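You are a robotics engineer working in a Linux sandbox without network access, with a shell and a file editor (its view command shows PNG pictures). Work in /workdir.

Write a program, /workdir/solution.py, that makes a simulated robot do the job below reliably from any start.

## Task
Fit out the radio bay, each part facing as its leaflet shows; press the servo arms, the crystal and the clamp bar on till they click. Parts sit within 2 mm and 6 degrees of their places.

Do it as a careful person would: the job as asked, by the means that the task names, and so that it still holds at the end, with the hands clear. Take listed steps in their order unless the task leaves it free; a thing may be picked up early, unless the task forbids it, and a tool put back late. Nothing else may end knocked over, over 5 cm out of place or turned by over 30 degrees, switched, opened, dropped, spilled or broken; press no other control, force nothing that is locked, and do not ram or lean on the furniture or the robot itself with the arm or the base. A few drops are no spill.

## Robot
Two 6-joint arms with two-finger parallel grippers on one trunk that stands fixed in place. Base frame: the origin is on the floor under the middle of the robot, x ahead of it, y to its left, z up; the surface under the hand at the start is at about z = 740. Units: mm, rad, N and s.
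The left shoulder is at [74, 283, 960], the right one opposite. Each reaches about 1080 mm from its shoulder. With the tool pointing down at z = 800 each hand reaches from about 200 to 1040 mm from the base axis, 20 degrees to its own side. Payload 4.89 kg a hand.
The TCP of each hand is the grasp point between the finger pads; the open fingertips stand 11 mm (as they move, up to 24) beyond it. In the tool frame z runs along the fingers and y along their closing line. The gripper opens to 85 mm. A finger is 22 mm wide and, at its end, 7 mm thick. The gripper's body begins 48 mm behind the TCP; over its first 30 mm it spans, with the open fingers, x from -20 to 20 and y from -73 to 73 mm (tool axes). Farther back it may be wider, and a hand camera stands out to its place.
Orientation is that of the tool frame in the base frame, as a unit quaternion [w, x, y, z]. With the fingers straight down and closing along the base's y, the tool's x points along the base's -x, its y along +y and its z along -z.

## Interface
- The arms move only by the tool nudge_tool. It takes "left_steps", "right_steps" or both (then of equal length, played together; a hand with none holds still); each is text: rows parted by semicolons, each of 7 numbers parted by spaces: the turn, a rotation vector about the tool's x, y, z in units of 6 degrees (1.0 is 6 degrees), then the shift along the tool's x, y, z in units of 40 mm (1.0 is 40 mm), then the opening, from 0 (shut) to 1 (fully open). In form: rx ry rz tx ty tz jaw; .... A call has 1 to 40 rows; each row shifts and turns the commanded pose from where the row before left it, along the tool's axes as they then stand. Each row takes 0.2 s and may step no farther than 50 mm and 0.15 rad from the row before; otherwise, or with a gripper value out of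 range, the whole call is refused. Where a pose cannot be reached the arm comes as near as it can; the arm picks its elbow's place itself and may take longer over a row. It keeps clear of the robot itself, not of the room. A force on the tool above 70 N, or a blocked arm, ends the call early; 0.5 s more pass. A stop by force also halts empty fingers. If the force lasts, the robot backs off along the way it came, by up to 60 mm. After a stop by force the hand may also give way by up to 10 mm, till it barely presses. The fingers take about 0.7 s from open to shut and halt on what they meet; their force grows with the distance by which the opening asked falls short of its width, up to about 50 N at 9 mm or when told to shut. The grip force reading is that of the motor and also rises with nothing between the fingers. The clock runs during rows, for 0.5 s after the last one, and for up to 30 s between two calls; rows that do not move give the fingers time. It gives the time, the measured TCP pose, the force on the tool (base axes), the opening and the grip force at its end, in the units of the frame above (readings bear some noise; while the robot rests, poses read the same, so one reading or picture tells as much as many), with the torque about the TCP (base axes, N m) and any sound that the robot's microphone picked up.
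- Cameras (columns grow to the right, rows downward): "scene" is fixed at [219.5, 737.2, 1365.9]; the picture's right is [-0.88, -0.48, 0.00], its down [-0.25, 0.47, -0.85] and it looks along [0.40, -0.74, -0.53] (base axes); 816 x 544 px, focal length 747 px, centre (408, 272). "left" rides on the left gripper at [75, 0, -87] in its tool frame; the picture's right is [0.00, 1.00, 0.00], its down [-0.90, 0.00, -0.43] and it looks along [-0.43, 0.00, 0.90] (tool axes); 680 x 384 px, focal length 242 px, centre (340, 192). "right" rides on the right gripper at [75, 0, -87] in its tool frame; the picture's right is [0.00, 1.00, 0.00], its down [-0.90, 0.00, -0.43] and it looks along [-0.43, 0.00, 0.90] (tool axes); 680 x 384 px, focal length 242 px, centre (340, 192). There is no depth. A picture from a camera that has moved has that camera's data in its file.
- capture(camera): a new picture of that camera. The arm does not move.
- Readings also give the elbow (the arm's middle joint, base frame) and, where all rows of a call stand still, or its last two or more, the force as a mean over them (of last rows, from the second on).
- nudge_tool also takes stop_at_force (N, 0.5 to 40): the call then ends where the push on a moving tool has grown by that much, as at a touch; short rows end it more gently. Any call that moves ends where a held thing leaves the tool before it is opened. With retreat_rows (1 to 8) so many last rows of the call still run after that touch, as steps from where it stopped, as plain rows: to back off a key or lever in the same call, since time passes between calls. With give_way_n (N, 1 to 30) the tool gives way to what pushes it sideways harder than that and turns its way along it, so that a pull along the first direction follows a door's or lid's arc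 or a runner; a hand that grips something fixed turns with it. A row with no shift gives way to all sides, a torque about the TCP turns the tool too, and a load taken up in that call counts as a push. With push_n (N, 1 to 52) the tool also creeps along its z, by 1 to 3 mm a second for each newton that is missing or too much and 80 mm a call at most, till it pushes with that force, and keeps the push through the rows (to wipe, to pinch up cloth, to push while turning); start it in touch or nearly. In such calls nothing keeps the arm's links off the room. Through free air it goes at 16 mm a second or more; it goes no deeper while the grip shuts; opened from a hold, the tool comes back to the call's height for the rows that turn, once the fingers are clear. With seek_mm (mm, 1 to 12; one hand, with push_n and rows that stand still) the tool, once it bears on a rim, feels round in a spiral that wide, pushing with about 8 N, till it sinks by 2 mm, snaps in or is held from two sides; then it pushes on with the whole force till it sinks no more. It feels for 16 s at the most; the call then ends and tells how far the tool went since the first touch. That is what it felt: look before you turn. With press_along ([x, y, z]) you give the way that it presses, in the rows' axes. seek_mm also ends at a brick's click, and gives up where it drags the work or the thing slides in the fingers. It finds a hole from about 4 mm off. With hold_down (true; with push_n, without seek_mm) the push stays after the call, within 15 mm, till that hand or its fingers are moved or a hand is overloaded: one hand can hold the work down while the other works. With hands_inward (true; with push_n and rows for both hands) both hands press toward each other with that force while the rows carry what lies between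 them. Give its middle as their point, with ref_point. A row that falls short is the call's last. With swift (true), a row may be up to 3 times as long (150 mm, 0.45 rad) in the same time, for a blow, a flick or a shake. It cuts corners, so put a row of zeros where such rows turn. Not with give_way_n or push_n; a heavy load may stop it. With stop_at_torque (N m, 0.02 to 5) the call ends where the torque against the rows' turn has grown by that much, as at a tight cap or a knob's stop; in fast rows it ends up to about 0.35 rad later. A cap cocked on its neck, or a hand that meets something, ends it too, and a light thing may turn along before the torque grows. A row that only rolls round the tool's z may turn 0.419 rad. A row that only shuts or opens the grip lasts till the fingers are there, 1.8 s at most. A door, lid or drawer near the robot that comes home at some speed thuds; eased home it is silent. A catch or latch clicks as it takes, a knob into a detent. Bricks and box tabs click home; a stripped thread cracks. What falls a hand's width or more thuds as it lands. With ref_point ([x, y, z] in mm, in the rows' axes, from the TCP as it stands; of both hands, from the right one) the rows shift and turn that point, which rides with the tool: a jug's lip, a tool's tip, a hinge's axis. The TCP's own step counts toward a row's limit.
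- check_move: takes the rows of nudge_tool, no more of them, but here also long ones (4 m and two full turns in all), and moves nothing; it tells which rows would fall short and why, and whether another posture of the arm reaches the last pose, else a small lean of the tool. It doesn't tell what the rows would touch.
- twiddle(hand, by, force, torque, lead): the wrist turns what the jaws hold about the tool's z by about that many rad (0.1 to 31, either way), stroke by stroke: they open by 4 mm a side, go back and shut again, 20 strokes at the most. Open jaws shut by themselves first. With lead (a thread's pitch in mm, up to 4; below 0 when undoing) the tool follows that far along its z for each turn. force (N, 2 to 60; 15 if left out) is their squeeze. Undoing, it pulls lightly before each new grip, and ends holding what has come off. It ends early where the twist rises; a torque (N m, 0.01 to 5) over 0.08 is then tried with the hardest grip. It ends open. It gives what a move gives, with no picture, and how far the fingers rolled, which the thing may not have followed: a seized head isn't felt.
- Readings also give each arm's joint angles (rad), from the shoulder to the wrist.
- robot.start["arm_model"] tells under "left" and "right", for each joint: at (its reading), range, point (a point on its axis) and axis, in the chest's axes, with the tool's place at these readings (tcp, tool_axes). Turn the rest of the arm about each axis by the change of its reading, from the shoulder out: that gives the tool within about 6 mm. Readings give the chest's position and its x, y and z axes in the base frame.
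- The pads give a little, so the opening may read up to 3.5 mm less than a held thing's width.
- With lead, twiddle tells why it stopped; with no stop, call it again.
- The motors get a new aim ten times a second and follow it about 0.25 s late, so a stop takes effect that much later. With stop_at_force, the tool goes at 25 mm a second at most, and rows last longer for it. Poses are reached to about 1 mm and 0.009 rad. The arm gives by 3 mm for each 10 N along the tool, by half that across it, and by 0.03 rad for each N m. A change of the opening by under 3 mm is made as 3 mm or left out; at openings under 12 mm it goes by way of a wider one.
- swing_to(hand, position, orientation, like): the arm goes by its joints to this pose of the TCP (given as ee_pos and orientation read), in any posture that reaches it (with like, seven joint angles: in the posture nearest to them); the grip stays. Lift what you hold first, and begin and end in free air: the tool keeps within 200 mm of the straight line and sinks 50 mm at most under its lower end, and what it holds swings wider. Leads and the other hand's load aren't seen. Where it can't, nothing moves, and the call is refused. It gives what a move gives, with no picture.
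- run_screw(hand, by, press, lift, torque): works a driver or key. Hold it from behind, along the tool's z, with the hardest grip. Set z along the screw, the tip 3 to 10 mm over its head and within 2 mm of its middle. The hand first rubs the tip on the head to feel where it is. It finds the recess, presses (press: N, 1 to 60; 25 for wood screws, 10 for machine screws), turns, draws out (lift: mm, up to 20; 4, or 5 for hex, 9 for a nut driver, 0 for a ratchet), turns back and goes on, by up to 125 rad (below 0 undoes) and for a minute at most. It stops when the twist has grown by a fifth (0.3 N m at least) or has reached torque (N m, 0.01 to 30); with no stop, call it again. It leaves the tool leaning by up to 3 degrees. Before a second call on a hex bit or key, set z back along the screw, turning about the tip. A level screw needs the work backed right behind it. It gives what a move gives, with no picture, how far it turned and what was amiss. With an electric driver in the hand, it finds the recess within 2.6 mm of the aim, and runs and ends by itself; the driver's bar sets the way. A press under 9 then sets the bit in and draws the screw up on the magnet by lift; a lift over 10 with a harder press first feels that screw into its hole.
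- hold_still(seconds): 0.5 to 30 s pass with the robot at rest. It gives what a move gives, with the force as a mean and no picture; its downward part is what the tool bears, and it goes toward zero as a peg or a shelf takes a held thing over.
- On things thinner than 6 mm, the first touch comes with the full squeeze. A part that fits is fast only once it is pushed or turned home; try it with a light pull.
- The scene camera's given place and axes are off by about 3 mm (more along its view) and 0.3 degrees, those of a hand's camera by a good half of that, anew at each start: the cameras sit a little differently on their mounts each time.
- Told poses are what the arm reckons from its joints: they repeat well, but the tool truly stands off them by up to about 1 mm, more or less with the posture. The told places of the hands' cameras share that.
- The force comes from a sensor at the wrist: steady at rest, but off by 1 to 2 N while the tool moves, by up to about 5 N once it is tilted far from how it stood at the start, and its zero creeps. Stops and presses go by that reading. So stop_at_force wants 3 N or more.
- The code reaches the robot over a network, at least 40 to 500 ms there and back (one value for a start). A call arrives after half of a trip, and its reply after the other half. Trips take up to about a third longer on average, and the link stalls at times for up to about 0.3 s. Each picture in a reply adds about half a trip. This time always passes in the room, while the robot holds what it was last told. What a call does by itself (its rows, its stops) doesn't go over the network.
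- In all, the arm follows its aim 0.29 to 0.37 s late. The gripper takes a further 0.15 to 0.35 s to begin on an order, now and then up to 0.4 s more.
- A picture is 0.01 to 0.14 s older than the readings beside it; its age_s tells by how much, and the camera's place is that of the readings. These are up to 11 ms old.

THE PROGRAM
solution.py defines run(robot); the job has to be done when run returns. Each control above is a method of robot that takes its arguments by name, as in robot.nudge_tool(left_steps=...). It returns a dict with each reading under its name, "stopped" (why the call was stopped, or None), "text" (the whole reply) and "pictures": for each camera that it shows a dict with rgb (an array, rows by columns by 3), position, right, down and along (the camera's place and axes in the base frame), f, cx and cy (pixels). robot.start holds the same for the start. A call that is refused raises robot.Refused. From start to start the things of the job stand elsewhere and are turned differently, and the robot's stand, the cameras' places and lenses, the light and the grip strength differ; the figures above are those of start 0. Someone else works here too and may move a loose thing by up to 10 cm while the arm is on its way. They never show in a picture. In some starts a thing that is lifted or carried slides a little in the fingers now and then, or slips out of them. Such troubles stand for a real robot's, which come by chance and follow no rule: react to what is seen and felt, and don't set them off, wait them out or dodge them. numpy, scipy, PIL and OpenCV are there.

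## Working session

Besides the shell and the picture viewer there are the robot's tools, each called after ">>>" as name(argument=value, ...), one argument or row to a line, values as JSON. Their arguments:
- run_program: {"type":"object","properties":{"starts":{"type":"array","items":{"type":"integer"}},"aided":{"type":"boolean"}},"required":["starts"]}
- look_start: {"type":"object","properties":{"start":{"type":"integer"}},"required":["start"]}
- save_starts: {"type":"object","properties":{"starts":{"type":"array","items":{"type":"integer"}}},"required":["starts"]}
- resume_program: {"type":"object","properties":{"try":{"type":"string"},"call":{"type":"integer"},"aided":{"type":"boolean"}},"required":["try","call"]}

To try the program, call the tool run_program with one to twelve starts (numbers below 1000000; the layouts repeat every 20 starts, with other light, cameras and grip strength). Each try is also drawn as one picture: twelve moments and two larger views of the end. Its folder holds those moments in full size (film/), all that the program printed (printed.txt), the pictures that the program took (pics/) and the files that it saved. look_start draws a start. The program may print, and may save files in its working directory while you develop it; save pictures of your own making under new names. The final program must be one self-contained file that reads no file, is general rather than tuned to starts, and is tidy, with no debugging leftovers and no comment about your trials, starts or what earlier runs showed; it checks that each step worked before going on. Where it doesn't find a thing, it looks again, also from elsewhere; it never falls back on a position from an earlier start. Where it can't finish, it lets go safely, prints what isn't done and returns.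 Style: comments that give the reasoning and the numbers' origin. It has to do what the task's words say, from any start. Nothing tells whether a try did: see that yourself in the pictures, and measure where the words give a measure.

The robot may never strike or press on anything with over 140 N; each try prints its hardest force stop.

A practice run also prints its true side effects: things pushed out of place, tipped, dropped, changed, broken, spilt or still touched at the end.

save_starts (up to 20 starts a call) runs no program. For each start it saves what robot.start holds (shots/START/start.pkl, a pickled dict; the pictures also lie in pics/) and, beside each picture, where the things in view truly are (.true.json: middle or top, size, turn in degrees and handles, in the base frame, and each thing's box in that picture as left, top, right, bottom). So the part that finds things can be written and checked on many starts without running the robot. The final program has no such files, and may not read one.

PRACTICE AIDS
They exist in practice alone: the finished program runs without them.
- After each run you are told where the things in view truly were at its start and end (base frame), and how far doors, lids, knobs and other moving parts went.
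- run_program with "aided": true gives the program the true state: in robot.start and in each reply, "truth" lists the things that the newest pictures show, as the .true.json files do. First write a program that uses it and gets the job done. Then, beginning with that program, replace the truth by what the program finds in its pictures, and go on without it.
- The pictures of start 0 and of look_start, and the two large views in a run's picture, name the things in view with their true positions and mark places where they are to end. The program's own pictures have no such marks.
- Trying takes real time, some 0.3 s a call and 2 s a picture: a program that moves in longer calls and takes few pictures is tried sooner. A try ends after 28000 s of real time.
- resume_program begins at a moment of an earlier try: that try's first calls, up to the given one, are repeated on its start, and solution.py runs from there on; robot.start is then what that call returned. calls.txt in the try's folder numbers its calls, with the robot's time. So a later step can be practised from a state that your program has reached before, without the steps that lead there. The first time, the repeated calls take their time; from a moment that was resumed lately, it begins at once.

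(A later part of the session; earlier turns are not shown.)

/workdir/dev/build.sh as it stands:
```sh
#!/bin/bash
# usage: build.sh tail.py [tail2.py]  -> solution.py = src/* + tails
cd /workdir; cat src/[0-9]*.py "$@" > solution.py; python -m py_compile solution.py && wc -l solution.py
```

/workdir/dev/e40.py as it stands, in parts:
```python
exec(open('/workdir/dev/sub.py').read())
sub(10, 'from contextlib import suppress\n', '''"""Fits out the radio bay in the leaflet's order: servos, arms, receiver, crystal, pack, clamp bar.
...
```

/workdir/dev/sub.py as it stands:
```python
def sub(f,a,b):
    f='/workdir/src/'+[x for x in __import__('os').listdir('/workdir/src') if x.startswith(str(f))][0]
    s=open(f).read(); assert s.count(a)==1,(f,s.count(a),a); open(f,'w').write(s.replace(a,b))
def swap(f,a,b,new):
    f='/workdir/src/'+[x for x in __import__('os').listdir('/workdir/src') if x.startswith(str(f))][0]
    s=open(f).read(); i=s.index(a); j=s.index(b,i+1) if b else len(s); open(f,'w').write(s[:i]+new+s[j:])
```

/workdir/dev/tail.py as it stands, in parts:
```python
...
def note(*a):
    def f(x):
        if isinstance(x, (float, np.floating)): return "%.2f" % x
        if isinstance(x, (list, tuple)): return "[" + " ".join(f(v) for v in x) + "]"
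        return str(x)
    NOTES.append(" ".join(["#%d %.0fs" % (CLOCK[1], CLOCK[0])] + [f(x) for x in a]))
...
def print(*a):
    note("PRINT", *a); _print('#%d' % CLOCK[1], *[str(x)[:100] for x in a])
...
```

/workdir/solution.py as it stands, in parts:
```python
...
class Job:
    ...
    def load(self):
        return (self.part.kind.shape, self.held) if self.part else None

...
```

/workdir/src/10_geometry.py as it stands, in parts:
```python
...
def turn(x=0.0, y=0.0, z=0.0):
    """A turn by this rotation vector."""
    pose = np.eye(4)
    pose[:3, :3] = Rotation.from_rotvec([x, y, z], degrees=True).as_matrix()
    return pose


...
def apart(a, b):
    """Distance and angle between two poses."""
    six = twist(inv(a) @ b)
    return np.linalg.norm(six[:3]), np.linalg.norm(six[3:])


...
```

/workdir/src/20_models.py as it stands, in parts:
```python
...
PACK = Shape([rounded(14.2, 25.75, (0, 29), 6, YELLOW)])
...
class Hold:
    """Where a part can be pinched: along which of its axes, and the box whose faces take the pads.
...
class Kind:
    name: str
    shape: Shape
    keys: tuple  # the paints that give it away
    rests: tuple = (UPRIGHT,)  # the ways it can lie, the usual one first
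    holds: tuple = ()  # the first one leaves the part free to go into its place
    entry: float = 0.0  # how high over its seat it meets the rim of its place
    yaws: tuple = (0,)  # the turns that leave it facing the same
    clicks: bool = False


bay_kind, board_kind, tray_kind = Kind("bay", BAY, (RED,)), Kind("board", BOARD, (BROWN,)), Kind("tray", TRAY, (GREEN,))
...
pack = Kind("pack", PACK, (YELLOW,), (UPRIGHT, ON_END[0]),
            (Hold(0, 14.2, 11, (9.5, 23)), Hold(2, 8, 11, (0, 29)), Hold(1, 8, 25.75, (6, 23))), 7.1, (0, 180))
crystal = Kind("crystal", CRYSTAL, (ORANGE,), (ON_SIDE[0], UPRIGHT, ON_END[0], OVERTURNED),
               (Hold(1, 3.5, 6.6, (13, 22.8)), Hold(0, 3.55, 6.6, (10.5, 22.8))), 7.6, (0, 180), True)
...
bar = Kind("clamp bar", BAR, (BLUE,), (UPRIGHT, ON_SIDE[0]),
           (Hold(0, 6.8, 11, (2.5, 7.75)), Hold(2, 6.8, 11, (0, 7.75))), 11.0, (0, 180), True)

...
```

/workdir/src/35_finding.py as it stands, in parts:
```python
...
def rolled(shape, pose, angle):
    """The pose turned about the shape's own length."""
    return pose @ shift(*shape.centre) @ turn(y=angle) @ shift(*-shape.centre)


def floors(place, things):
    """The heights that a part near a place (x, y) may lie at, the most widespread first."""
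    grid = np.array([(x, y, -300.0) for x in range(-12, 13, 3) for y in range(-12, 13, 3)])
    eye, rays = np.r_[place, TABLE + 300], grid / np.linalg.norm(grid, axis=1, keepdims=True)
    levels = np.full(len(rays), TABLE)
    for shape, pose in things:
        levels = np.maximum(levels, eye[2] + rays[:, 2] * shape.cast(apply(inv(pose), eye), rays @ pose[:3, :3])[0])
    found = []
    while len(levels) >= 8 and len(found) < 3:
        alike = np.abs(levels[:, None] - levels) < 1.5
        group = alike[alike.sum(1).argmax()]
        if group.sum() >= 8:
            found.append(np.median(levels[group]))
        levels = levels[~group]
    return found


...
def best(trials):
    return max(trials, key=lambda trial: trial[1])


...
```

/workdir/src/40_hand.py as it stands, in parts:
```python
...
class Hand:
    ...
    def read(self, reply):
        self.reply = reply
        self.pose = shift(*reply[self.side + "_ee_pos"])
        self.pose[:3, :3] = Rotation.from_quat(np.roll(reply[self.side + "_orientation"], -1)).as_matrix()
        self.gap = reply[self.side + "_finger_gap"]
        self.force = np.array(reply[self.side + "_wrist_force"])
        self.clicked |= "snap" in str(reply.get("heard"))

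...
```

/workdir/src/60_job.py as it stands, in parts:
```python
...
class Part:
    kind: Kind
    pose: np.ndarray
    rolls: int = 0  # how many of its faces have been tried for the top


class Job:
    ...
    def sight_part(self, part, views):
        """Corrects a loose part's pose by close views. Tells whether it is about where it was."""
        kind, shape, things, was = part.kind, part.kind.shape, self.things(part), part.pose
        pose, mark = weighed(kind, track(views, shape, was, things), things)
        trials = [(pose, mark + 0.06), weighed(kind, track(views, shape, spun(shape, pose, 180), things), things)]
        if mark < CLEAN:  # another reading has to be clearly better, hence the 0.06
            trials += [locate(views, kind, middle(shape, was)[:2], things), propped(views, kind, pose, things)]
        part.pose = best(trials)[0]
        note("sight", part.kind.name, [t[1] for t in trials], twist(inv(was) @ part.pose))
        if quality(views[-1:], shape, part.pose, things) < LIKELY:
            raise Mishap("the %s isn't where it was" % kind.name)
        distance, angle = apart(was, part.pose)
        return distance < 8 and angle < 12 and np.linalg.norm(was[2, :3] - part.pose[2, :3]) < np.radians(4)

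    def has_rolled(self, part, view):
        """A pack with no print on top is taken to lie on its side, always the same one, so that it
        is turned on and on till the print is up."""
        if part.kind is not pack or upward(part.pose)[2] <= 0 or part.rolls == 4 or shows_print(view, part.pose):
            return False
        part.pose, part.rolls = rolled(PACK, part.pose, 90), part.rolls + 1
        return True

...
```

>>> run_program(
  starts=[1422,2749,3312,4084,5170,6256,7631,8907,9353,10468,11595,12841],
)

```text
start 1422: the program ran to its end; ended at 541 s after 260 calls; force stops 0; side effects: none; picture: runs/028_start1422/film.png
truly, at the start (base frame, mm): radio bay middle [695.0, -6.0, 781.0], turned -87.0 degrees; standard servo middle [434.0, 195.0, 762.0], turned -119.0 degrees; standard servo middle [409.0, 19.0, 762.0], turned 36.0 degrees; standard servo middle [448.0, 306.0, 762.0], turned -32.0 degrees; radio receiver middle [566.0, -142.0, 750.0], turned -107.0 degrees; receiver pack middle [469.0, -85.0, 754.0], turned -146.0 degrees; servo arm middle [536.0, 172.0, 765.0], turned -90.0 degrees; servo arm middle [536.0, 137.0, 765.0], turned -90.0 degrees; servo arm middle [536.0, 102.0, 765.0], turned -90.0 degrees; receiver crystal middle [635.0, 277.0, 743.0], turned -2.0 degrees; clamp bar middle [535.0, 7.0, 762.0], turned -90.0 degrees; green scrap tray middle [600.0, -360.0, 757.0], turned -90.0 degrees; small parts board middle [536.0, 90.0, 752.0], turned -90.0 degrees; leaflet middle [874.0, 19.0, 873.0], turned -90.0 degrees; spinner cone middle [640.0, -590.0, 894.0], turned -90.0 degrees; broken propeller middle [640.0, -583.0, 859.0], turned -90.0 degrees
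truly, at the end (base frame, mm): radio bay middle [695.0, -6.0, 781.0], turned -87.0 degrees; standard servo middle [696.0, -18.0, 779.0], turned -87.0 degrees; standard servo middle [699.0, -63.0, 779.0], turned 93.0 degrees; standard servo middle [701.0, -108.0, 779.0], turned -87.0 degrees; radio receiver middle [694.0, 32.0, 792.0], turned -87.0 degrees; receiver pack middle [691.0, 91.0, 796.0], turned -87.0 degrees; servo arm middle [706.0, -18.0, 802.0], turned -86.0 degrees; servo arm middle [689.0, -63.0, 802.0], turned -87.0 degrees; servo arm middle [711.0, -107.0, 802.0], turned -86.0 degrees; receiver crystal middle [682.0, 31.0, 805.0], turned -87.0 degrees; clamp bar middle [690.0, 91.0, 816.0], turned -87.0 degrees; spinner cone middle [640.0, -590.0, 894.0], turned -90.0 degrees; broken propeller middle [640.0, -583.0, 859.0], turned -90.0 degrees; drive plate middle [640.0, -590.0, 850.0], turned -90.0 degrees; green scrap tray middle [600.0, -360.0, 757.0], turned -90.0 degrees; motor test stand middle [640.0, -590.0, 818.0], turned -90.0 degrees
The radio bay is fitted out.

start 2749: the program ran to its end; ended at 568 s after 279 calls; force stops 0; side effects: none; picture: runs/028_start2749/film.png
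truly, at the start (base frame, mm): radio bay middle [690.0, 102.0, 781.0], turned -89.0 degrees; standard servo middle [575.0, 474.0, 762.0], turned 8.0 degrees; standard servo middle [420.0, 355.0, 762.0], turned 138.0 degrees; standard servo middle [419.0, 134.0, 762.0], turned -5.0 degrees; radio receiver middle [569.0, 8.0, 750.0], turned 72.0 degrees; receiver pack middle [388.0, -2.0, 754.0], turned 159.0 degrees; servo arm middle [537.0, 271.0, 765.0], turned -96.0 degrees; servo arm middle [534.0, 236.0, 765.0], turned -96.0 degrees; servo arm middle [531.0, 201.0, 765.0], turned -96.0 degrees; receiver crystal middle [586.0, 209.0, 748.0], turned -6.0 degrees; clamp bar middle [521.0, 107.0, 762.0], turned -96.0 degrees; green scrap tray middle [600.0, -260.0, 757.0], turned -90.0 degrees; small parts board middle [529.0, 189.0, 752.0], turned -96.0 degrees; leaflet middle [886.0, 127.0, 873.0], turned -88.0 degrees
truly, at the end (base frame, mm): radio bay middle [690.0, 102.0, 781.0], turned -89.0 degrees; standard servo middle [691.0, 90.0, 779.0], turned -89.0 degrees; standard servo middle [691.0, 46.0, 779.0], turned 90.0 degrees; standard servo middle [692.0, 0.0, 779.0], turned -89.0 degrees; radio receiver middle [690.0, 141.0, 792.0], turned -90.0 degrees; receiver pack middle [689.0, 199.0, 796.0], turned 90.0 degrees; servo arm middle [701.0, 90.0, 802.0], turned -89.0 degrees; servo arm middle [681.0, 46.0, 802.0], turned -91.0 degrees; servo arm middle [702.0, 0.0, 802.0], turned -88.0 degrees; receiver crystal middle [678.0, 141.0, 805.0], turned -90.0 degrees; clamp bar middle [689.0, 199.0, 816.0], turned -90.0 degrees; spinner cone middle [640.0, -490.0, 894.0], turned -90.0 degrees; broken propeller middle [640.0, -483.0, 859.0], turned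 -90.0 degrees; drive plate middle [640.0, -490.0, 850.0], turned -90.0 degrees; motor test stand middle [640.0, -490.0, 818.0], turned -90.0 degrees; green scrap tray middle [600.0, -260.0, 757.0], turned -90.0 degrees
Trouble with a crystal: the crystal isn't where it was.
The radio bay is fitted out.

start 3312: the program ran to its end; ended at 625 s after 270 calls; force stops 0; side effects: none; picture: runs/028_start3312/film.png
truly, at the start (base frame, mm): radio bay middle [647.0, -104.0, 781.0], turned -93.0 degrees; standard servo middle [556.0, 220.0, 762.0], turned 83.0 degrees; standard servo middle [637.0, 231.0, 762.0], turned -100.0 degrees; standard servo middle [571.0, 137.0, 762.0], turned -97.0 degrees; radio receiver middle [440.0, -218.0, 750.0], turned -148.0 degrees; receiver pack middle [501.0, -86.0, 754.0], turned -39.0 degrees; servo arm middle [461.0, 163.0, 765.0], turned -84.0 degrees; servo arm middle [465.0, 128.0, 765.0], turned -84.0 degrees; servo arm middle [469.0, 93.0, 765.0], turned -84.0 degrees; receiver crystal middle [504.0, 138.0, 751.0], turned -101.0 degrees; clamp bar middle [479.0, -1.0, 762.0], turned -84.0 degrees; small parts board middle [470.0, 81.0, 752.0], turned -84.0 degrees; green scrap tray middle [600.0, -360.0, 757.0], turned -90.0 degrees; leaflet middle [874.0, -26.0, 873.0], turned -86.0 degrees; spinner cone middle [640.0, -590.0, 894.0], turned -90.0 degrees; broken propeller middle [640.0, -583.0, 859.0], turned -90.0 degrees
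truly, at the end (base frame, mm): radio bay middle [647.0, -104.0, 781.0], turned -93.0 degrees; standard servo middle [643.0, -206.0, 779.0], turned -92.0 degrees; standard servo middle [647.0, -116.0, 779.0], turned -93.0 degrees; standard servo middle [645.0, -161.0, 779.0], turned 87.0 degrees; radio receiver middle [649.0, -67.0, 792.0], turned -93.0 degrees; receiver pack middle [651.0, -8.0, 796.0], turned -92.0 degrees; servo arm middle [657.0, -117.0, 802.0], turned -92.0 degrees; servo arm middle [635.0, -161.0, 802.0], turned -90.0 degrees; servo arm middle [653.0, -206.0, 802.0], turned -92.0 degrees; receiver crystal middle [637.0, -66.0, 805.0], turned -92.0 degrees; clamp bar middle [651.0, -7.0, 816.0], turned -93.0 degrees; spinner cone middle [640.0, -590.0, 894.0], turned -90.0 degrees; broken propeller middle [640.0, -583.0, 859.0], turned -90.0 degrees; drive plate middle [640.0, -590.0, 850.0], turned -90.0 degrees; green scrap tray middle [600.0, -360.0, 757.0], turned -90.0 degrees; motor test stand middle [640.0, -590.0, 818.0], turned -90.0 degrees
The radio bay is fitted out.

start 4084: the program ran to its end; ended at 616 s after 287 calls; force stops 0; side effects: none; picture: runs/028_start4084/film.png
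truly, at the start (base frame, mm): radio bay middle [713.0, -64.0, 781.0], turned -92.0 degrees; standard servo middle [673.0, 240.0, 762.0], turned 23.0 degrees; standard servo middle [669.0, 128.0, 762.0], turned -116.0 degrees; standard servo middle [876.0, 182.0, 762.0], turned 89.0 degrees; radio receiver middle [550.0, -328.0, 750.0], turned 78.0 degrees; receiver pack middle [556.0, -255.0, 754.0], turned -1.0 degrees; servo arm middle [513.0, -3.0, 765.0], turned -69.0 degrees; servo arm middle [526.0, -36.0, 765.0], turned -69.0 degrees; servo arm middle [538.0, -68.0, 765.0], turned -69.0 degrees; receiver crystal middle [635.0, -364.0, 743.0], turned 141.0 degrees; clamp bar middle [573.0, -157.0, 762.0], turned -69.0 degrees; green scrap tray middle [650.0, -460.0, 757.0], turned -90.0 degrees; small parts board middle [543.0, -80.0, 752.0], turned -69.0 degrees; spinner cone middle [690.0, -690.0, 894.0], turned -90.0 degrees; broken propeller middle [690.0, -683.0, 859.0], turned -90.0 degrees; drive plate middle [690.0, -690.0, 850.0], turned -90.0 degrees
truly, at the end (base frame, mm): radio bay middle [713.0, -64.0, 781.0], turned -92.0 degrees; standard servo middle [713.0, -76.0, 779.0], turned -92.0 degrees; standard servo middle [711.0, -121.0, 779.0], turned 88.0 degrees; standard servo middle [709.0, -166.0, 779.0], turned -92.0 degrees; radio receiver middle [715.0, -26.0, 792.0], turned -92.0 degrees; receiver pack middle [718.0, 33.0, 796.0], turned 87.0 degrees; servo arm middle [723.0, -76.0, 802.0], turned -93.0 degrees; servo arm middle [701.0, -121.0, 802.0], turned -92.0 degrees; servo arm middle [719.0, -166.0, 802.0], turned -92.0 degrees; receiver crystal middle [703.0, -25.0, 805.0], turned 87.0 degrees; clamp bar middle [717.0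, 33.0, 816.0], turned -92.0 degrees; green scrap tray middle [650.0, -460.0, 757.0], turned -90.0 degrees; spinner cone middle [690.0, -690.0, 894.0], turned -90.0 degrees; folded blue t-shirt middle [620.0, 643.0, 771.0], turned -89.0 degrees; broken propeller middle [690.0, -683.0, 859.0], turned -90.0 degrees; drive plate middle [690.0, -690.0, 850.0], turned -90.0 degrees
The radio bay is fitted out.

start 5170: the program ran to its end; ended at 602 s after 270 calls; force stops 0; side effects: none; picture: runs/028_start5170/film.png
truly, at the start (base frame, mm): radio bay middle [694.0, 22.0, 781.0], turned 86.0 degrees; standard servo middle [739.0, 241.0, 762.0], turned -24.0 degrees; standard servo middle [474.0, 193.0, 762.0], turned -160.0 degrees; standard servo middle [666.0, 217.0, 762.0], turned -43.0 degrees; radio receiver middle [535.0, -218.0, 750.0], turned -169.0 degrees; receiver pack middle [725.0, -302.0, 754.0], turned 38.0 degrees; servo arm middle [542.0, 93.0, 765.0], turned -84.0 degrees; servo arm middle [546.0, 58.0, 765.0], turned -84.0 degrees; servo arm middle [550.0, 24.0, 765.0], turned -84.0 degrees; receiver crystal middle [782.0, -165.0, 743.0], turned -109.0 degrees; clamp bar middle [560.0, -71.0, 762.0], turned -84.0 degrees; green scrap tray middle [650.0, -410.0, 757.0], turned -90.0 degrees; spinner cone middle [690.0, -640.0, 894.0], turned -90.0 degrees; broken propeller middle [690.0, -633.0, 859.0], turned -90.0 degrees; drive plate middle [690.0, -640.0, 850.0], turned -90.0 degrees; leaflet middle [916.0, 41.0, 873.0], turned -92.0 degrees
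truly, at the end (base frame, mm): radio bay middle [694.0, 22.0, 781.0], turned 87.0 degrees; standard servo middle [701.0, 124.0, 779.0], turned 87.0 degrees; standard servo middle [698.0, 79.0, 779.0], turned -94.0 degrees; standard servo middle [695.0, 34.0, 779.0], turned 87.0 degrees; radio receiver middle [692.0, -16.0, 792.0], turned 87.0 degrees; receiver pack middle [689.0, -75.0, 796.0], turned 87.0 degrees; servo arm middle [685.0, 34.0, 802.0], turned -94.0 degrees; servo arm middle [708.0, 78.0, 802.0], turned -93.0 degrees; servo arm middle [691.0, 125.0, 802.0], turned -94.0 degrees; receiver crystal middle [704.0, -16.0, 805.0], turned -93.0 degrees; clamp bar middle [688.0, -75.0, 816.0], turned -93.0 degrees; broken propeller middle [690.0, -633.0, 859.0], turned -90.0 degrees; green scrap tray middle [650.0, -410.0, 757.0], turned -90.0 degrees; motor test stand middle [690.0, -640.0, 818.0], turned -90.0 degrees
The radio bay is fitted out.

start 6256: the program ran to its end; ended at 655 s after 278 calls; force stops 0; side effects: none; picture: runs/028_start6256/film.png
truly, at the start (base frame, mm): radio bay middle [659.0, -33.0, 781.0], turned 93.0 degrees; standard servo middle [583.0, 228.0, 762.0], turned -64.0 degrees; standard servo middle [654.0, 218.0, 762.0], turned 4.0 degrees; standard servo middle [516.0, 346.0, 762.0], turned -67.0 degrees; radio receiver middle [677.0, -220.0, 750.0], turned 160.0 degrees; receiver pack middle [376.0, -48.0, 754.0], turned -164.0 degrees; servo arm middle [484.0, 87.0, 765.0], turned -83.0 degrees; servo arm middle [489.0, 52.0, 765.0], turned -83.0 degrees; servo arm middle [493.0, 18.0, 765.0], turned -83.0 degrees; receiver crystal middle [630.0, 159.0, 743.0], turned -58.0 degrees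; clamp bar middle [505.0, -77.0, 762.0], turned -83.0 degrees; green scrap tray middle [600.0, -360.0, 757.0], turned -90.0 degrees; small parts board middle [495.0, 5.0, 752.0], turned -83.0 degrees; spinner cone middle [640.0, -590.0, 894.0], turned -90.0 degrees; broken propeller middle [640.0, -583.0, 859.0], turned -90.0 degrees; leaflet middle [884.0, 20.0, 873.0], turned -90.0 degrees
truly, at the end (base frame, mm): radio bay middle [659.0, -33.0, 781.0], turned 93.0 degrees; standard servo middle [659.0, -21.0, 779.0], turned 93.0 degrees; standard servo middle [656.0, 24.0, 779.0], turned -87.0 degrees; standard servo middle [654.0, 69.0, 779.0], turned 93.0 degrees; radio receiver middle [661.0, -71.0, 792.0], turned 93.0 degrees; receiver pack middle [664.0, -130.0, 796.0], turned -87.0 degrees; servo arm middle [649.0, -21.0, 802.0], turned -88.0 degrees; servo arm middle [666.0, 24.0, 802.0], turned -87.0 degrees; servo arm middle [644.0, 68.0, 802.0], turned -86.0 degrees; receiver crystal middle [673.0, -70.0, 805.0], turned -87.0 degrees; clamp bar middle [664.0, -130.0, 816.0], turned -87.0 degrees; broken propeller middle [640.0, -583.0, 859.0], turned -90.0 degrees; green scrap tray middle [600.0, -360.0, 757.0], turned -90.0 degrees; motor test stand middle [640.0, -590.0, 818.0], turned -90.0 degrees
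Trouble with a crystal: the crystal isn't where it was.
The radio bay is fitted out.

start 7631: the program ran to its end; ended at 566 s after 285 calls; force stops 0; side effects: none; picture: runs/028_start7631/film.png
truly, at the start (base frame, mm): radio bay middle [788.0, 19.0, 781.0], turned -92.0 degrees; standard servo middle [733.0, 255.0, 762.0], turned -166.0 degrees; standard servo middle [651.0, 215.0, 762.0], turned 5.0 degrees; standard servo middle [508.0, 127.0, 762.0], turned -59.0 degrees; radio receiver middle [708.0, -209.0, 750.0], turned 75.0 degrees; receiver pack middle [639.0, -318.0, 754.0], turned -119.0 degrees; servo arm middle [594.0, 44.0, 765.0], turned -109.0 degrees; servo arm middle [583.0, 11.0, 765.0], turned -109.0 degrees; servo arm middle [572.0, -22.0, 765.0], turned -109.0 degrees; receiver crystal middle [683.0, -2.0, 743.0], turned -81.0 degrees; clamp bar middle [542.0, -112.0, 762.0], turned -109.0 degrees; green scrap tray middle [700.0, -460.0, 757.0], turned -90.0 degrees; spinner cone middle [740.0, -690.0, 894.0], turned -90.0 degrees; broken propeller middle [740.0, -683.0, 859.0], turned -90.0 degrees; drive plate middle [740.0, -690.0, 850.0], turned -90.0 degrees; motor test stand middle [740.0, -690.0, 818.0], turned -90.0 degrees
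truly, at the end (base frame, mm): radio bay middle [788.0, 19.0, 781.0], turned -92.0 degrees; standard servo middle [787.0, -38.0, 779.0], turned 88.0 degrees; standard servo middle [784.0, -83.0, 779.0], turned -92.0 degrees; standard servo middle [788.0, 7.0, 779.0], turned -92.0 degrees; radio receiver middle [790.0, 57.0, 792.0], turned -92.0 degrees; receiver pack middle [792.0, 116.0, 796.0], turned 88.0 degrees; servo arm middle [798.0, 6.0, 802.0], turned -93.0 degrees; servo arm middle [777.0, -38.0, 802.0], turned -93.0 degrees; servo arm middle [794.0, -83.0, 802.0], turned -93.0 degrees; receiver crystal middle [778.0, 57.0, 805.0], turned -92.0 degrees; clamp bar middle [792.0, 116.0, 816.0], turned -93.0 degrees; green scrap tray middle [700.0, -460.0, 757.0], turned -90.0 degrees; folded blue t-shirt middle [670.0, 643.0, 771.0], turned -89.0 degrees; folded blue t-shirt middle [673.0, 647.0, 750.0], turned -91.0 degrees
Trouble with a pack: the right hand was stopped: stopped in row 4 (right hand): the held thing left the tool; the commanded pose is now the measured one.
The radio bay is fitted out.

start 8907: the program ran to its end; ended at 554 s after 270 calls; force stops 0; side effects: none; picture: runs/028_start8907/film.png
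truly, at the start (base frame, mm): radio bay middle [770.0, 20.0, 781.0], turned -90.0 degrees; standard servo middle [508.0, 219.0, 762.0], turned -91.0 degrees; standard servo middle [826.0, 256.0, 762.0], turned 143.0 degrees; standard servo middle [860.0, 97.0, 762.0], turned 7.0 degrees; radio receiver middle [608.0, -150.0, 750.0], turned -75.0 degrees; receiver pack middle [483.0, -7.0, 754.0], turned 68.0 degrees; servo arm middle [610.0, 105.0, 765.0], turned -90.0 degrees; servo arm middle [610.0, 70.0, 765.0], turned -90.0 degrees; servo arm middle [610.0, 35.0, 765.0], turned -90.0 degrees; receiver crystal middle [688.0, 49.0, 743.0], turned 152.0 degrees; clamp bar middle [610.0, -60.0, 762.0], turned -90.0 degrees; small parts board middle [610.0, 22.0, 752.0], turned -90.0 degrees; green scrap tray middle [700.0, -360.0, 757.0], turned -90.0 degrees
truly, at the end (base frame, mm): radio bay middle [770.0, 20.0, 781.0], turned -90.0 degrees; standard servo middle [770.0, 8.0, 779.0], turned -90.0 degrees; standard servo middle [770.0, -37.0, 779.0], turned 90.0 degrees; standard servo middle [770.0, -82.0, 779.0], turned -90.0 degrees; radio receiver middle [771.0, 58.0, 792.0], turned -90.0 degrees; receiver pack middle [770.0, 117.0, 796.0], turned 90.0 degrees; servo arm middle [780.0, 8.0, 802.0], turned -91.0 degrees; servo arm middle [760.0, -37.0, 802.0], turned -90.0 degrees; servo arm middle [780.0, -82.0, 802.0], turned -90.0 degrees; receiver crystal middle [759.0, 58.0, 805.0], turned 91.0 degrees; clamp bar middle [770.0, 117.0, 816.0], turned -90.0 degrees; spinner cone middle [740.0, -590.0, 894.0], turned -90.0 degrees; broken propeller middle [740.0, -583.0, 859.0], turned -90.0 degrees; drive plate middle [740.0, -590.0, 850.0], turned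 -90.0 degrees; green scrap tray middle [700.0, -360.0, 757.0], turned -90.0 degrees; motor test stand middle [740.0, -590.0, 818.0], turned -90.0 degrees
The radio bay is fitted out.

start 9353: the program ran to its end; ended at 636 s after 268 calls; force stops 0; side effects: none; picture: runs/028_start9353/film.png
truly, at the start (base frame, mm): radio bay middle [691.0, -54.0, 781.0], turned -95.0 degrees; standard servo middle [832.0, 221.0, 762.0], turned 69.0 degrees; standard servo middle [545.0, 187.0, 762.0], turned 126.0 degrees; standard servo middle [648.0, 239.0, 762.0], turned 175.0 degrees; radio receiver middle [650.0, -257.0, 750.0], turned 135.0 degrees; receiver pack middle [444.0, -296.0, 754.0], turned 4.0 degrees; servo arm middle [541.0, 15.0, 765.0], turned -92.0 degrees; servo arm middle [540.0, -20.0, 765.0], turned -92.0 degrees; servo arm middle [539.0, -55.0, 765.0], turned -92.0 degrees; receiver crystal middle [545.0, -289.0, 743.0], turned -177.0 degrees; clamp bar middle [536.0, -150.0, 762.0], turned -92.0 degrees; green scrap tray middle [600.0, -410.0, 757.0], turned -90.0 degrees; spinner cone middle [640.0, -640.0, 894.0], turned -90.0 degrees; broken propeller middle [640.0, -633.0, 859.0], turned -90.0 degrees; drive plate middle [640.0, -640.0, 850.0], turned -90.0 degrees; small parts board middle [538.0, -67.0, 752.0], turned -92.0 degrees
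truly, at the end (base frame, mm): radio bay middle [691.0, -54.0, 781.0], turned -95.0 degrees; standard servo middle [682.0, -156.0, 779.0], turned -95.0 degrees; standard servo middle [690.0, -66.0, 779.0], turned -96.0 degrees; standard servo middle [686.0, -111.0, 779.0], turned 85.0 degrees; radio receiver middle [695.0, -16.0, 792.0], turned -95.0 degrees; receiver pack middle [700.0, 42.0, 796.0], turned 85.0 degrees; servo arm middle [700.0, -67.0, 802.0], turned -96.0 degrees; servo arm middle [676.0, -110.0, 802.0], turned -96.0 degrees; servo arm middle [692.0, -157.0, 802.0], turned -95.0 degrees; receiver crystal middle [683.0, -15.0, 805.0], turned -95.0 degrees; clamp bar middle [700.0, 42.0, 816.0], turned -95.0 degrees; spinner cone middle [640.0, -640.0, 894.0], turned -90.0 degrees; broken propeller middle [640.0, -633.0, 859.0], turned -90.0 degrees; drive plate middle [640.0, -640.0, 850.0], turned -90.0 degrees; green scrap tray middle [600.0, -410.0, 757.0], turned -90.0 degrees; folded blue t-shirt middle [570.0, 693.0, 771.0], turned -89.0 degrees
The radio bay is fitted out.

start 10468: the program ran to its end; ended at 1636 s after 749 calls; force stops 0; side effects: none; picture: runs/028_start10468/film.png
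truly, at the start (base frame, mm): radio bay middle [715.0, -70.0, 781.0], turned -83.0 degrees; standard servo middle [408.0, -29.0, 762.0], turned -101.0 degrees; standard servo middle [639.0, 265.0, 762.0], turned -94.0 degrees; standard servo middle [738.0, 121.0, 762.0], turned -122.0 degrees; radio receiver middle [743.0, -265.0, 750.0], turned 173.0 degrees; receiver pack middle [783.0, -348.0, 754.0], turned -22.0 degrees; servo arm middle [509.0, -76.0, 765.0], turned -75.0 degrees; servo arm middle [518.0, -110.0, 765.0], turned -75.0 degrees; servo arm middle [528.0, -144.0, 765.0], turned -75.0 degrees; receiver crystal middle [663.0, 100.0, 743.0], turned 115.0 degrees; clamp bar middle [552.0, -235.0, 762.0], turned -75.0 degrees; small parts board middle [531.0, -156.0, 752.0], turned -75.0 degrees; green scrap tray middle [650.0, -460.0, 757.0], turned -90.0 degrees
truly, at the end (base frame, mm): radio bay middle [715.0, -70.0, 781.0], turned -83.0 degrees; standard servo middle [716.0, -81.0, 779.0], turned -83.0 degrees; standard servo middle [728.0, -171.0, 779.0], turned -82.0 degrees; standard servo middle [722.0, -126.0, 779.0], turned 97.0 degrees; radio receiver middle [710.0, -32.0, 792.0], turned -82.0 degrees; receiver pack middle [702.0, 27.0, 796.0], turned 98.0 degrees; servo arm middle [726.0, -80.0, 802.0], turned -81.0 degrees; servo arm middle [712.0, -128.0, 802.0], turned -85.0 degrees; servo arm middle [738.0, -169.0, 802.0], turned -82.0 degrees; receiver crystal middle [698.0, -33.0, 805.0], turned 98.0 degrees; clamp bar middle [702.0, 27.0, 816.0], turned -83.0 degrees; green scrap tray middle [650.0, -460.0, 757.0], turned -90.0 degrees; spinner cone middle [690.0, -690.0, 894.0], turned -90.0 degrees; broken propeller middle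 [690.0, -683.0, 859.0], turned -90.0 degrees; drive plate middle [690.0, -690.0, 850.0], turned -90.0 degrees; small parts board middle [531.0, -156.0, 752.0], turned -75.0 degrees
Trouble with a pack: the right hand was stopped: stopped in row 10 (right hand): the held thing left the tool; the commanded pose is now the measured one.
Trouble with a pack: the pack doesn't stay put.
Trouble with a pack: the pack doesn't stay put.
Trouble with a pack: the pack doesn't stay put.
Trouble with a pack: the pack doesn't stay put.
Trouble with a pack: the pack doesn't stay put.
Trouble with a pack: the pack doesn't stay put.
The radio bay is fitted out.

start 11595: the program ran to its end; ended at 539 s after 260 calls; force stops 0; side effects: none; picture: runs/028_start11595/film.png
truly, at the start (base frame, mm): radio bay middle [657.0, 48.0, 781.0], turned -91.0 degrees; standard servo middle [574.0, 313.0, 762.0], turned -103.0 degrees; standard servo middle [692.0, 226.0, 762.0], turned 87.0 degrees; standard servo middle [419.0, 289.0, 762.0], turned -62.0 degrees; radio receiver middle [620.0, -222.0, 750.0], turned -53.0 degrees; receiver pack middle [380.0, 58.0, 754.0], turned 161.0 degrees; servo arm middle [509.0, 70.0, 765.0], turned -91.0 degrees; servo arm middle [508.0, 35.0, 765.0], turned -91.0 degrees; servo arm middle [507.0, 0.0, 765.0], turned -91.0 degrees; receiver crystal middle [720.0, -212.0, 743.0], turned -21.0 degrees; clamp bar middle [506.0, -95.0, 762.0], turned -91.0 degrees; green scrap tray middle [600.0, -360.0, 757.0], turned -90.0 degrees; spinner cone middle [640.0, -590.0, 894.0], turned -90.0 degrees; broken propeller middle [640.0, -583.0, 859.0], turned -90.0 degrees; drive plate middle [640.0, -590.0, 850.0], turned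 -90.0 degrees; small parts board middle [507.0, -13.0, 752.0], turned -91.0 degrees
truly, at the end (base frame, mm): radio bay middle [657.0, 48.0, 781.0], turned -91.0 degrees; standard servo middle [657.0, 36.0, 779.0], turned -91.0 degrees; standard servo middle [656.0, -9.0, 779.0], turned 89.0 degrees; standard servo middle [655.0, -54.0, 779.0], turned -91.0 degrees; radio receiver middle [659.0, 86.0, 792.0], turned -91.0 degrees; receiver pack middle [659.0, 145.0, 796.0], turned 88.0 degrees; servo arm middle [667.0, 35.0, 802.0], turned -91.0 degrees; servo arm middle [646.0, -9.0, 802.0], turned -92.0 degrees; servo arm middle [665.0, -54.0, 802.0], turned -91.0 degrees; receiver crystal middle [647.0, 87.0, 805.0], turned -90.0 degrees; clamp bar middle [660.0, 145.0, 816.0], turned -91.0 degrees; broken propeller middle [640.0, -583.0, 859.0], turned -90.0 degrees; green scrap tray middle [600.0, -360.0, 757.0], turned -90.0 degrees; motor test stand middle [640.0, -590.0, 818.0], turned -90.0 degrees
The radio bay is fitted out.

start 12841: the program ran to its end; ended at 625 s after 278 calls; force stops 0; side effects: none; picture: runs/028_start12841/film.png
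truly, at the start (base frame, mm): radio bay middle [666.0, -92.0, 781.0], turned -87.0 degrees; standard servo middle [375.0, -96.0, 762.0], turned -78.0 degrees; standard servo middle [389.0, 175.0, 762.0], turned -116.0 degrees; standard servo middle [470.0, 117.0, 762.0], turned 34.0 degrees; radio receiver middle [380.0, -162.0, 750.0], turned -47.0 degrees; receiver pack middle [532.0, -216.0, 754.0], turned 118.0 degrees; servo arm middle [520.0, 21.0, 765.0], turned -94.0 degrees; servo arm middle [517.0, -14.0, 765.0], turned -94.0 degrees; servo arm middle [515.0, -48.0, 765.0], turned -94.0 degrees; receiver crystal middle [606.0, 111.0, 743.0], turned 11.0 degrees; clamp bar middle [509.0, -143.0, 762.0], turned -94.0 degrees; small parts board middle [514.0, -61.0, 752.0], turned -94.0 degrees; leaflet middle [866.0, -22.0, 873.0], turned -94.0 degrees; green scrap tray middle [600.0, -460.0, 757.0], turned -90.0 degrees
truly, at the end (base frame, mm): radio bay middle [666.0, -92.0, 781.0], turned -87.0 degrees; standard servo middle [669.0, -149.0, 779.0], turned 93.0 degrees; standard servo middle [672.0, -194.0, 779.0], turned -87.0 degrees; standard servo middle [667.0, -104.0, 779.0], turned -87.0 degrees; radio receiver middle [664.0, -54.0, 792.0], turned -87.0 degrees; receiver pack middle [660.0, 4.0, 796.0], turned 93.0 degrees; servo arm middle [677.0, -104.0, 802.0], turned -87.0 degrees; servo arm middle [659.0, -149.0, 802.0], turned -87.0 degrees; servo arm middle [682.0, -193.0, 802.0], turned -86.0 degrees; receiver crystal middle [652.0, -55.0, 805.0], turned 94.0 degrees; clamp bar middle [660.0, 5.0, 816.0], turned -87.0 degrees; green scrap tray middle [600.0, -460.0, 757.0], turned -90.0 degrees; spinner cone middle [640.0, -690.0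, 894.0], turned -90.0 degrees; broken propeller middle [640.0, -683.0, 859.0], turned -90.0 degrees; drive plate middle [640.0, -690.0, 850.0], turned -90.0 degrees; motor test stand middle [640.0, -690.0, 818.0], turned -90.0 degrees
Trouble with a receiver: the receiver isn't where it was.
The radio bay is fitted out.
```

```bash
cd /workdir; cmp solution.py dev/solution_026.py && echo same; d=runs/028_start10468; ls $d/pics/*.png | wc -l; python - <<'EOF'
import glob, json
fs=sorted(glob.glob('/workdir/runs/028_start10468/pics/*.json'))
print(json.load(open(fs[10])).keys())
out=[]
for f in fs:
    n=int(f.split('/')[-1][:3])
    if 245<n<345:
        j=json.load(open(f)); out.append('%s %s'%(f.split('/')[-1][:5],[round(v) for v in j['position']]))
print(' | '.join(out))
EOF
```

```text
same
281
dict_keys(['position', 'right', 'down', 'along', 'f', 'cx', 'cy', 'age_s'])
254_l [520, 155, 947] | 256_l [523, 154, 899] | 259_l [522, 154, 865] | 262_l [687, 40, 960] | 265_l [689, 41, 932] | 268_l [689, 41, 923] | 270_l [685, 40, 919] | 274_l [684, 40, 950] | 282_l [686, 39, 956] | 285_r [754, -417, 945] | 287_r [755, -417, 895] | 290_r [755, -417, 859] | 297_r [395, -170, 1072] | 299_r [655, -171, 1071] | 301_r [449, -116, 1028] | 304_l [394, 238, 1072] | 306_l [655, 239, 1072] | 308_l [448, 185, 1029] | 312_r [745, -361, 945] | 314_r [745, -362, 895] | 316_r [846, -250, 946] | 318_r [847, -250, 892] | 331_l [609, 64, 969] | 333_l [506, -15, 946] | 336_l [506, -15, 896] | 338_l [609, 64, 969] | 340_l [505, -16, 946] | 342_l [505, -15, 895] | 344_l [505, -16, 945]
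```

```bash
cd /workdir; python - <<'EOF'
import cv2, glob, numpy as np
d='/workdir/runs/028_start10468/pics/'
ims=[]
for n in (314,318,331,333,336,338,340,342,344):
    f=glob.glob(d+'%03d_*.png'%n)[0]; im=cv2.imread(f)[40:340,140:540]
    cv2.putText(im,str(n),(4,16),0,.6,(0,255,0),2); ims.append(im)
cv2.imwrite('dev/m1.png',np.vstack([np.hstack(ims[k:k+3]) for k in (0,3,6)]))
EOF
```

```text
(no output)
```

View /workdir/dev/m1.png

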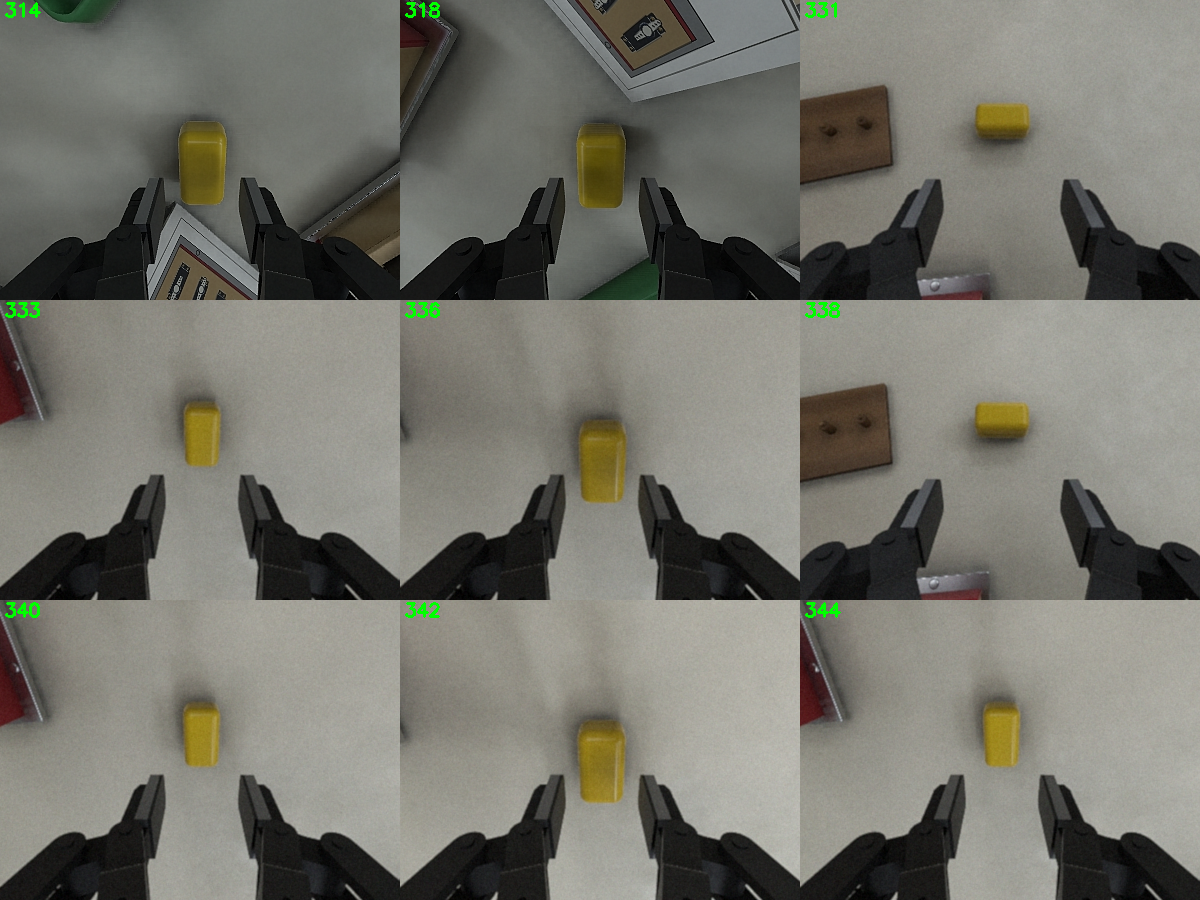

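```bash
cd /workdir; python - <<'EOF'
import cv2, glob, numpy as np
d='/workdir/runs/028_start10468/pics/'
fs=sorted(glob.glob(d+'*.png'))[-32:-8]
ims=[]
for f in fs:
    im=cv2.resize(cv2.imread(f)[110:300,245:435],None,fx=1.15,fy=1.15,interpolation=cv2.INTER_CUBIC)
    cv2.putText(im,f.split('/')[-1][:5],(4,16),0,.5,(0,255,0),1); ims.append(im)
cv2.imwrite('dev/m1.png',np.vstack([np.hstack(ims[k:k+6]) for k in range(0,24,6)]))
EOF
```

```text
(no output)
```

View /workdir/dev/m1.png

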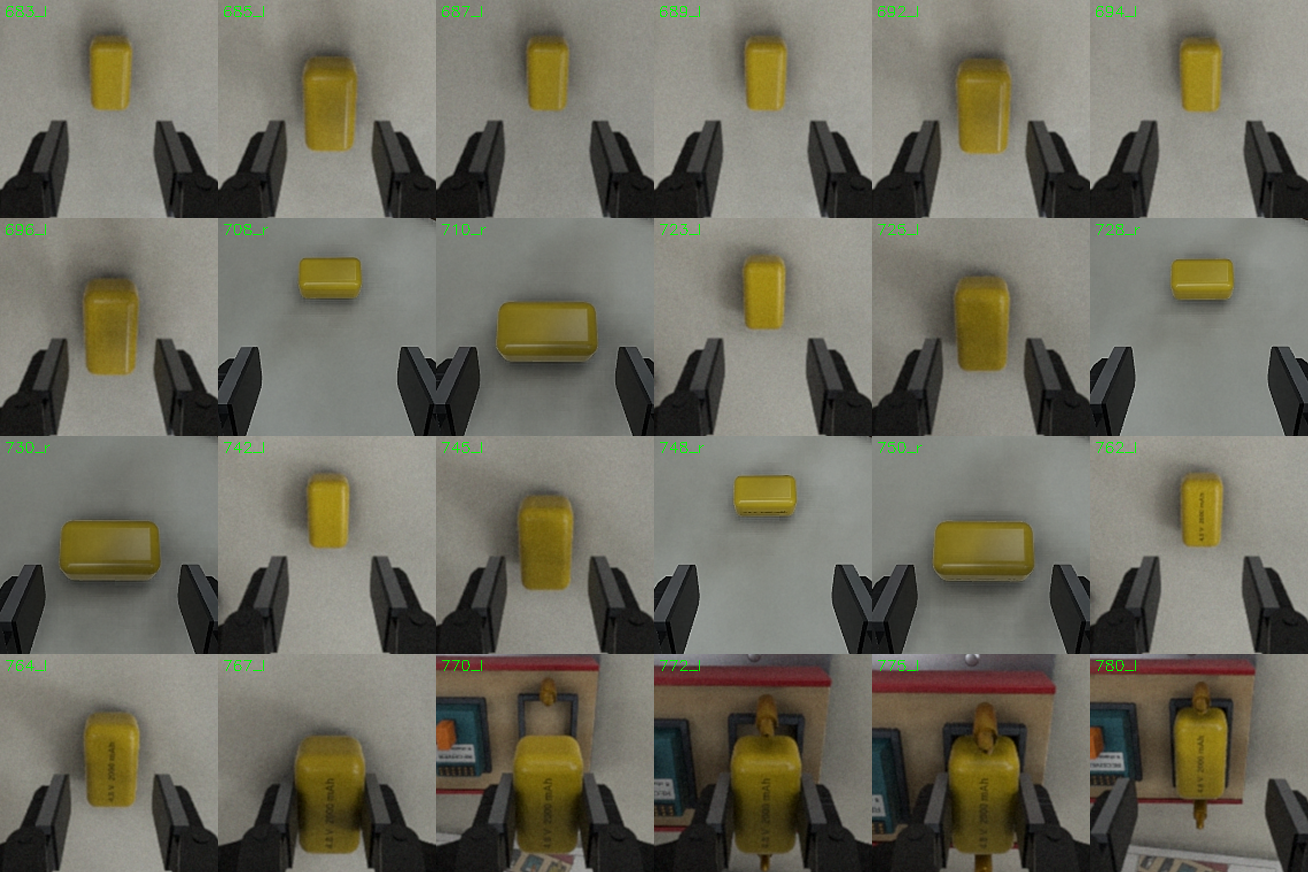

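```bash
cd /workdir; cp -r src dev/src_028; cat > dev/e41.py <<'EOF'
exec(open('/workdir/dev/sub.py').read())
sub(20, '''    clicks: bool = False
''', '''    clicks: bool = False
    rolls: tuple = (0,)  # the turns about its length that leave its outline the same
''')
sub(20, '''Hold(1, 8, 25.75, (6, 23))), 7.1, (0, 180))''', '''Hold(1, 8, 25.75, (6, 23))),
            7.1, (0, 180), rolls=(0, 90, 180, 270))''')
sub(20, '''Hold(2, 6.8, 11, (0, 7.75))), 11.0, (0, 180), True)''', '''Hold(2, 6.8, 11, (0, 7.75))), 11.0, (0, 180), True, (0, 180))''')
sub(35, '''def floors(place, things):''', '''def likeliest_twin(kind, pose, was):
    """Of the poses that give the same outline, the nearest to how the part was thought to lie. So
    a new look doesn't undo what is known of its faces."""
    twins = [rolled(kind.shape, pose, roll) @ turn(z=yaw) for roll in kind.rolls for yaw in kind.yaws]
    return min(twins, key=lambda twin: apart(was, twin)[1])


def floors(place, things):''')
sub(60, '''        part.pose = best(trials)[0]
        note("sight"''', '''        part.pose = likeliest_twin(kind, best(trials)[0], was)
        note("sight"''')
sub(60, "    rolls: int = 0  # how many of its faces", "    faces: int = 0  # how many of its faces")
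sub(60, "part.rolls == 4 or", "part.faces == 4 or")
sub(60, "part.pose, part.rolls = rolled(PACK, part.pose, 90), part.rolls + 1", "part.pose, part.faces = rolled(PACK, part.pose, 90), part.faces + 1")
EOF
python dev/e41.py; cat dev/drop.py; dev/build.sh dev/tail.py
```

```text
# ---- development only: drops
DROP_KINDS = {'servo': 1}
TODO = range(10)
_travel = Job.travel
DICE = []; DROPPED = []
def travel(job, hand, goal):
    place = next((p for p in job.places if p.found is None), None)
    if not DICE: DICE.append(np.random.default_rng(int(abs(hand.robot.start["left_ee_pos"][0]) * 10)))
    if job.part and job.move.final and DROPPED.count(place) < DROP_KINDS.get(place.kind.name, 0):
        DROPPED.append(place); go = hand.go
        def broken(poses, **kw):
            n = max(1, min(len(poses), int(round(DICE[0].uniform(0.25, 1.05) * len(poses)))))
            hand.follow(poses[:n]); hand.grip(hand.gap + 8); note("DROP", place.kind.name, hand.pose[:3, 3]); hand.grip(0)
            raise Mishap("dropped on purpose")
        hand.go = broken
        try: return _travel(job, hand, goal)
        finally: del hand.go
    return _travel(job, hand, goal)
Job.travel = travel
ATTEMPTS = 8
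_work = Job.work
def work(job):
    job.todo = [job.places[k] for k in TODO]
    job.places = everything = job.todo + [p for p in job.places if p not in job.todo]
    while True:
        _work_from(job)
        failed = next((p for p in job.places if p.found is None), None)
        if failed not in job.todo: break
        print("GAVE UP", failed.kind.name)
        job.places = [p for p in job.places if p is not failed and p.host is not failed]
    job.places = job.todo
def _work_from(job):
    fresh = False
    for place in job.places:
        if place.found is not None or place not in job.todo: continue
        job.target, job.failed = None, []
        for hand in job.hands: hand.clicked = False
        for attempt in range(ATTEMPTS):
            try:
                if not fresh:
                    job.survey(STATIONS + (MORE_STATIONS if attempt - DROPPED.count(place) > 0 else []))
                    note("survey", [(p.kind.name, p.pose[:3, 3].round().tolist(), upward(p.pose).tolist()) for p in job.loose])
                fresh = True
                job.fill(place)
            except Mishap as mishap:
                (note if "purpose" in str(mishap) else print)("Trouble with a %s: %s." % (place.kind.name, mishap))
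                job.recover(place); fresh = False
            if place.found is not None: break
        else: return
Job.work = work
1838 solution.py
```

>>> run_program(
  starts=[10468],
  aided=true,
)

```text
start 10468: the program ran to its end; ended at 664 s after 311 calls; force stops 0; side effects: none; picture: runs/029_start10468/film.png
truly, at the start (base frame, mm): radio bay middle [715.0, -70.0, 781.0], turned -83.0 degrees; standard servo middle [408.0, -29.0, 762.0], turned -101.0 degrees; standard servo middle [639.0, 265.0, 762.0], turned -94.0 degrees; standard servo middle [738.0, 121.0, 762.0], turned -122.0 degrees; radio receiver middle [743.0, -265.0, 750.0], turned 173.0 degrees; receiver pack middle [783.0, -348.0, 754.0], turned -22.0 degrees; servo arm middle [509.0, -76.0, 765.0], turned -75.0 degrees; servo arm middle [518.0, -110.0, 765.0], turned -75.0 degrees; servo arm middle [528.0, -144.0, 765.0], turned -75.0 degrees; receiver crystal middle [663.0, 100.0, 743.0], turned 115.0 degrees; clamp bar middle [552.0, -235.0, 762.0], turned -75.0 degrees; small parts board middle [531.0, -156.0, 752.0], turned -75.0 degrees; green scrap tray middle [650.0, -460.0, 757.0], turned -90.0 degrees
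truly, at the end (base frame, mm): radio bay middle [715.0, -70.0, 781.0], turned -83.0 degrees; standard servo middle [716.0, -81.0, 779.0], turned -83.0 degrees; standard servo middle [728.0, -171.0, 779.0], turned -83.0 degrees; standard servo middle [722.0, -126.0, 779.0], turned 98.0 degrees; radio receiver middle [710.0, -31.0, 792.0], turned -83.0 degrees; receiver pack middle [702.0, 27.0, 796.0], turned -83.0 degrees; servo arm middle [726.0, -80.0, 802.0], turned -81.0 degrees; servo arm middle [712.0, -127.0, 802.0], turned -83.0 degrees; servo arm middle [738.0, -170.0, 802.0], turned -82.0 degrees; receiver crystal middle [698.0, -33.0, 805.0], turned -83.0 degrees; clamp bar middle [702.0, 27.0, 816.0], turned -83.0 degrees; green scrap tray middle [650.0, -460.0, 757.0], turned -90.0 degrees; spinner cone middle [690.0, -690.0, 894.0], turned -90.0 degrees; broken propeller middle [690.0, -683.0, 859.0], turned -90.0 degrees; drive plate middle [690.0, -690.0, 850.0], turned -90.0 degrees; small parts board middle [531.0, -156.0, 752.0], turned -75.0 degrees
#207 Trouble with a crystal: the left hand was stopped: stopped in row 9 (left hand): the held thing left
#310 The radio bay is fitted out.
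```

```bash
cd /workdir; sed -i "s/^DROP_KINDS = .*/DROP_KINDS = {'pack': 2, 'clamp bar': 1}/; s/^TODO = .*/TODO = [8, 9]/" dev/drop.py; dev/build.sh dev/tail.py dev/drop.py
```

```text
1890 solution.py
```

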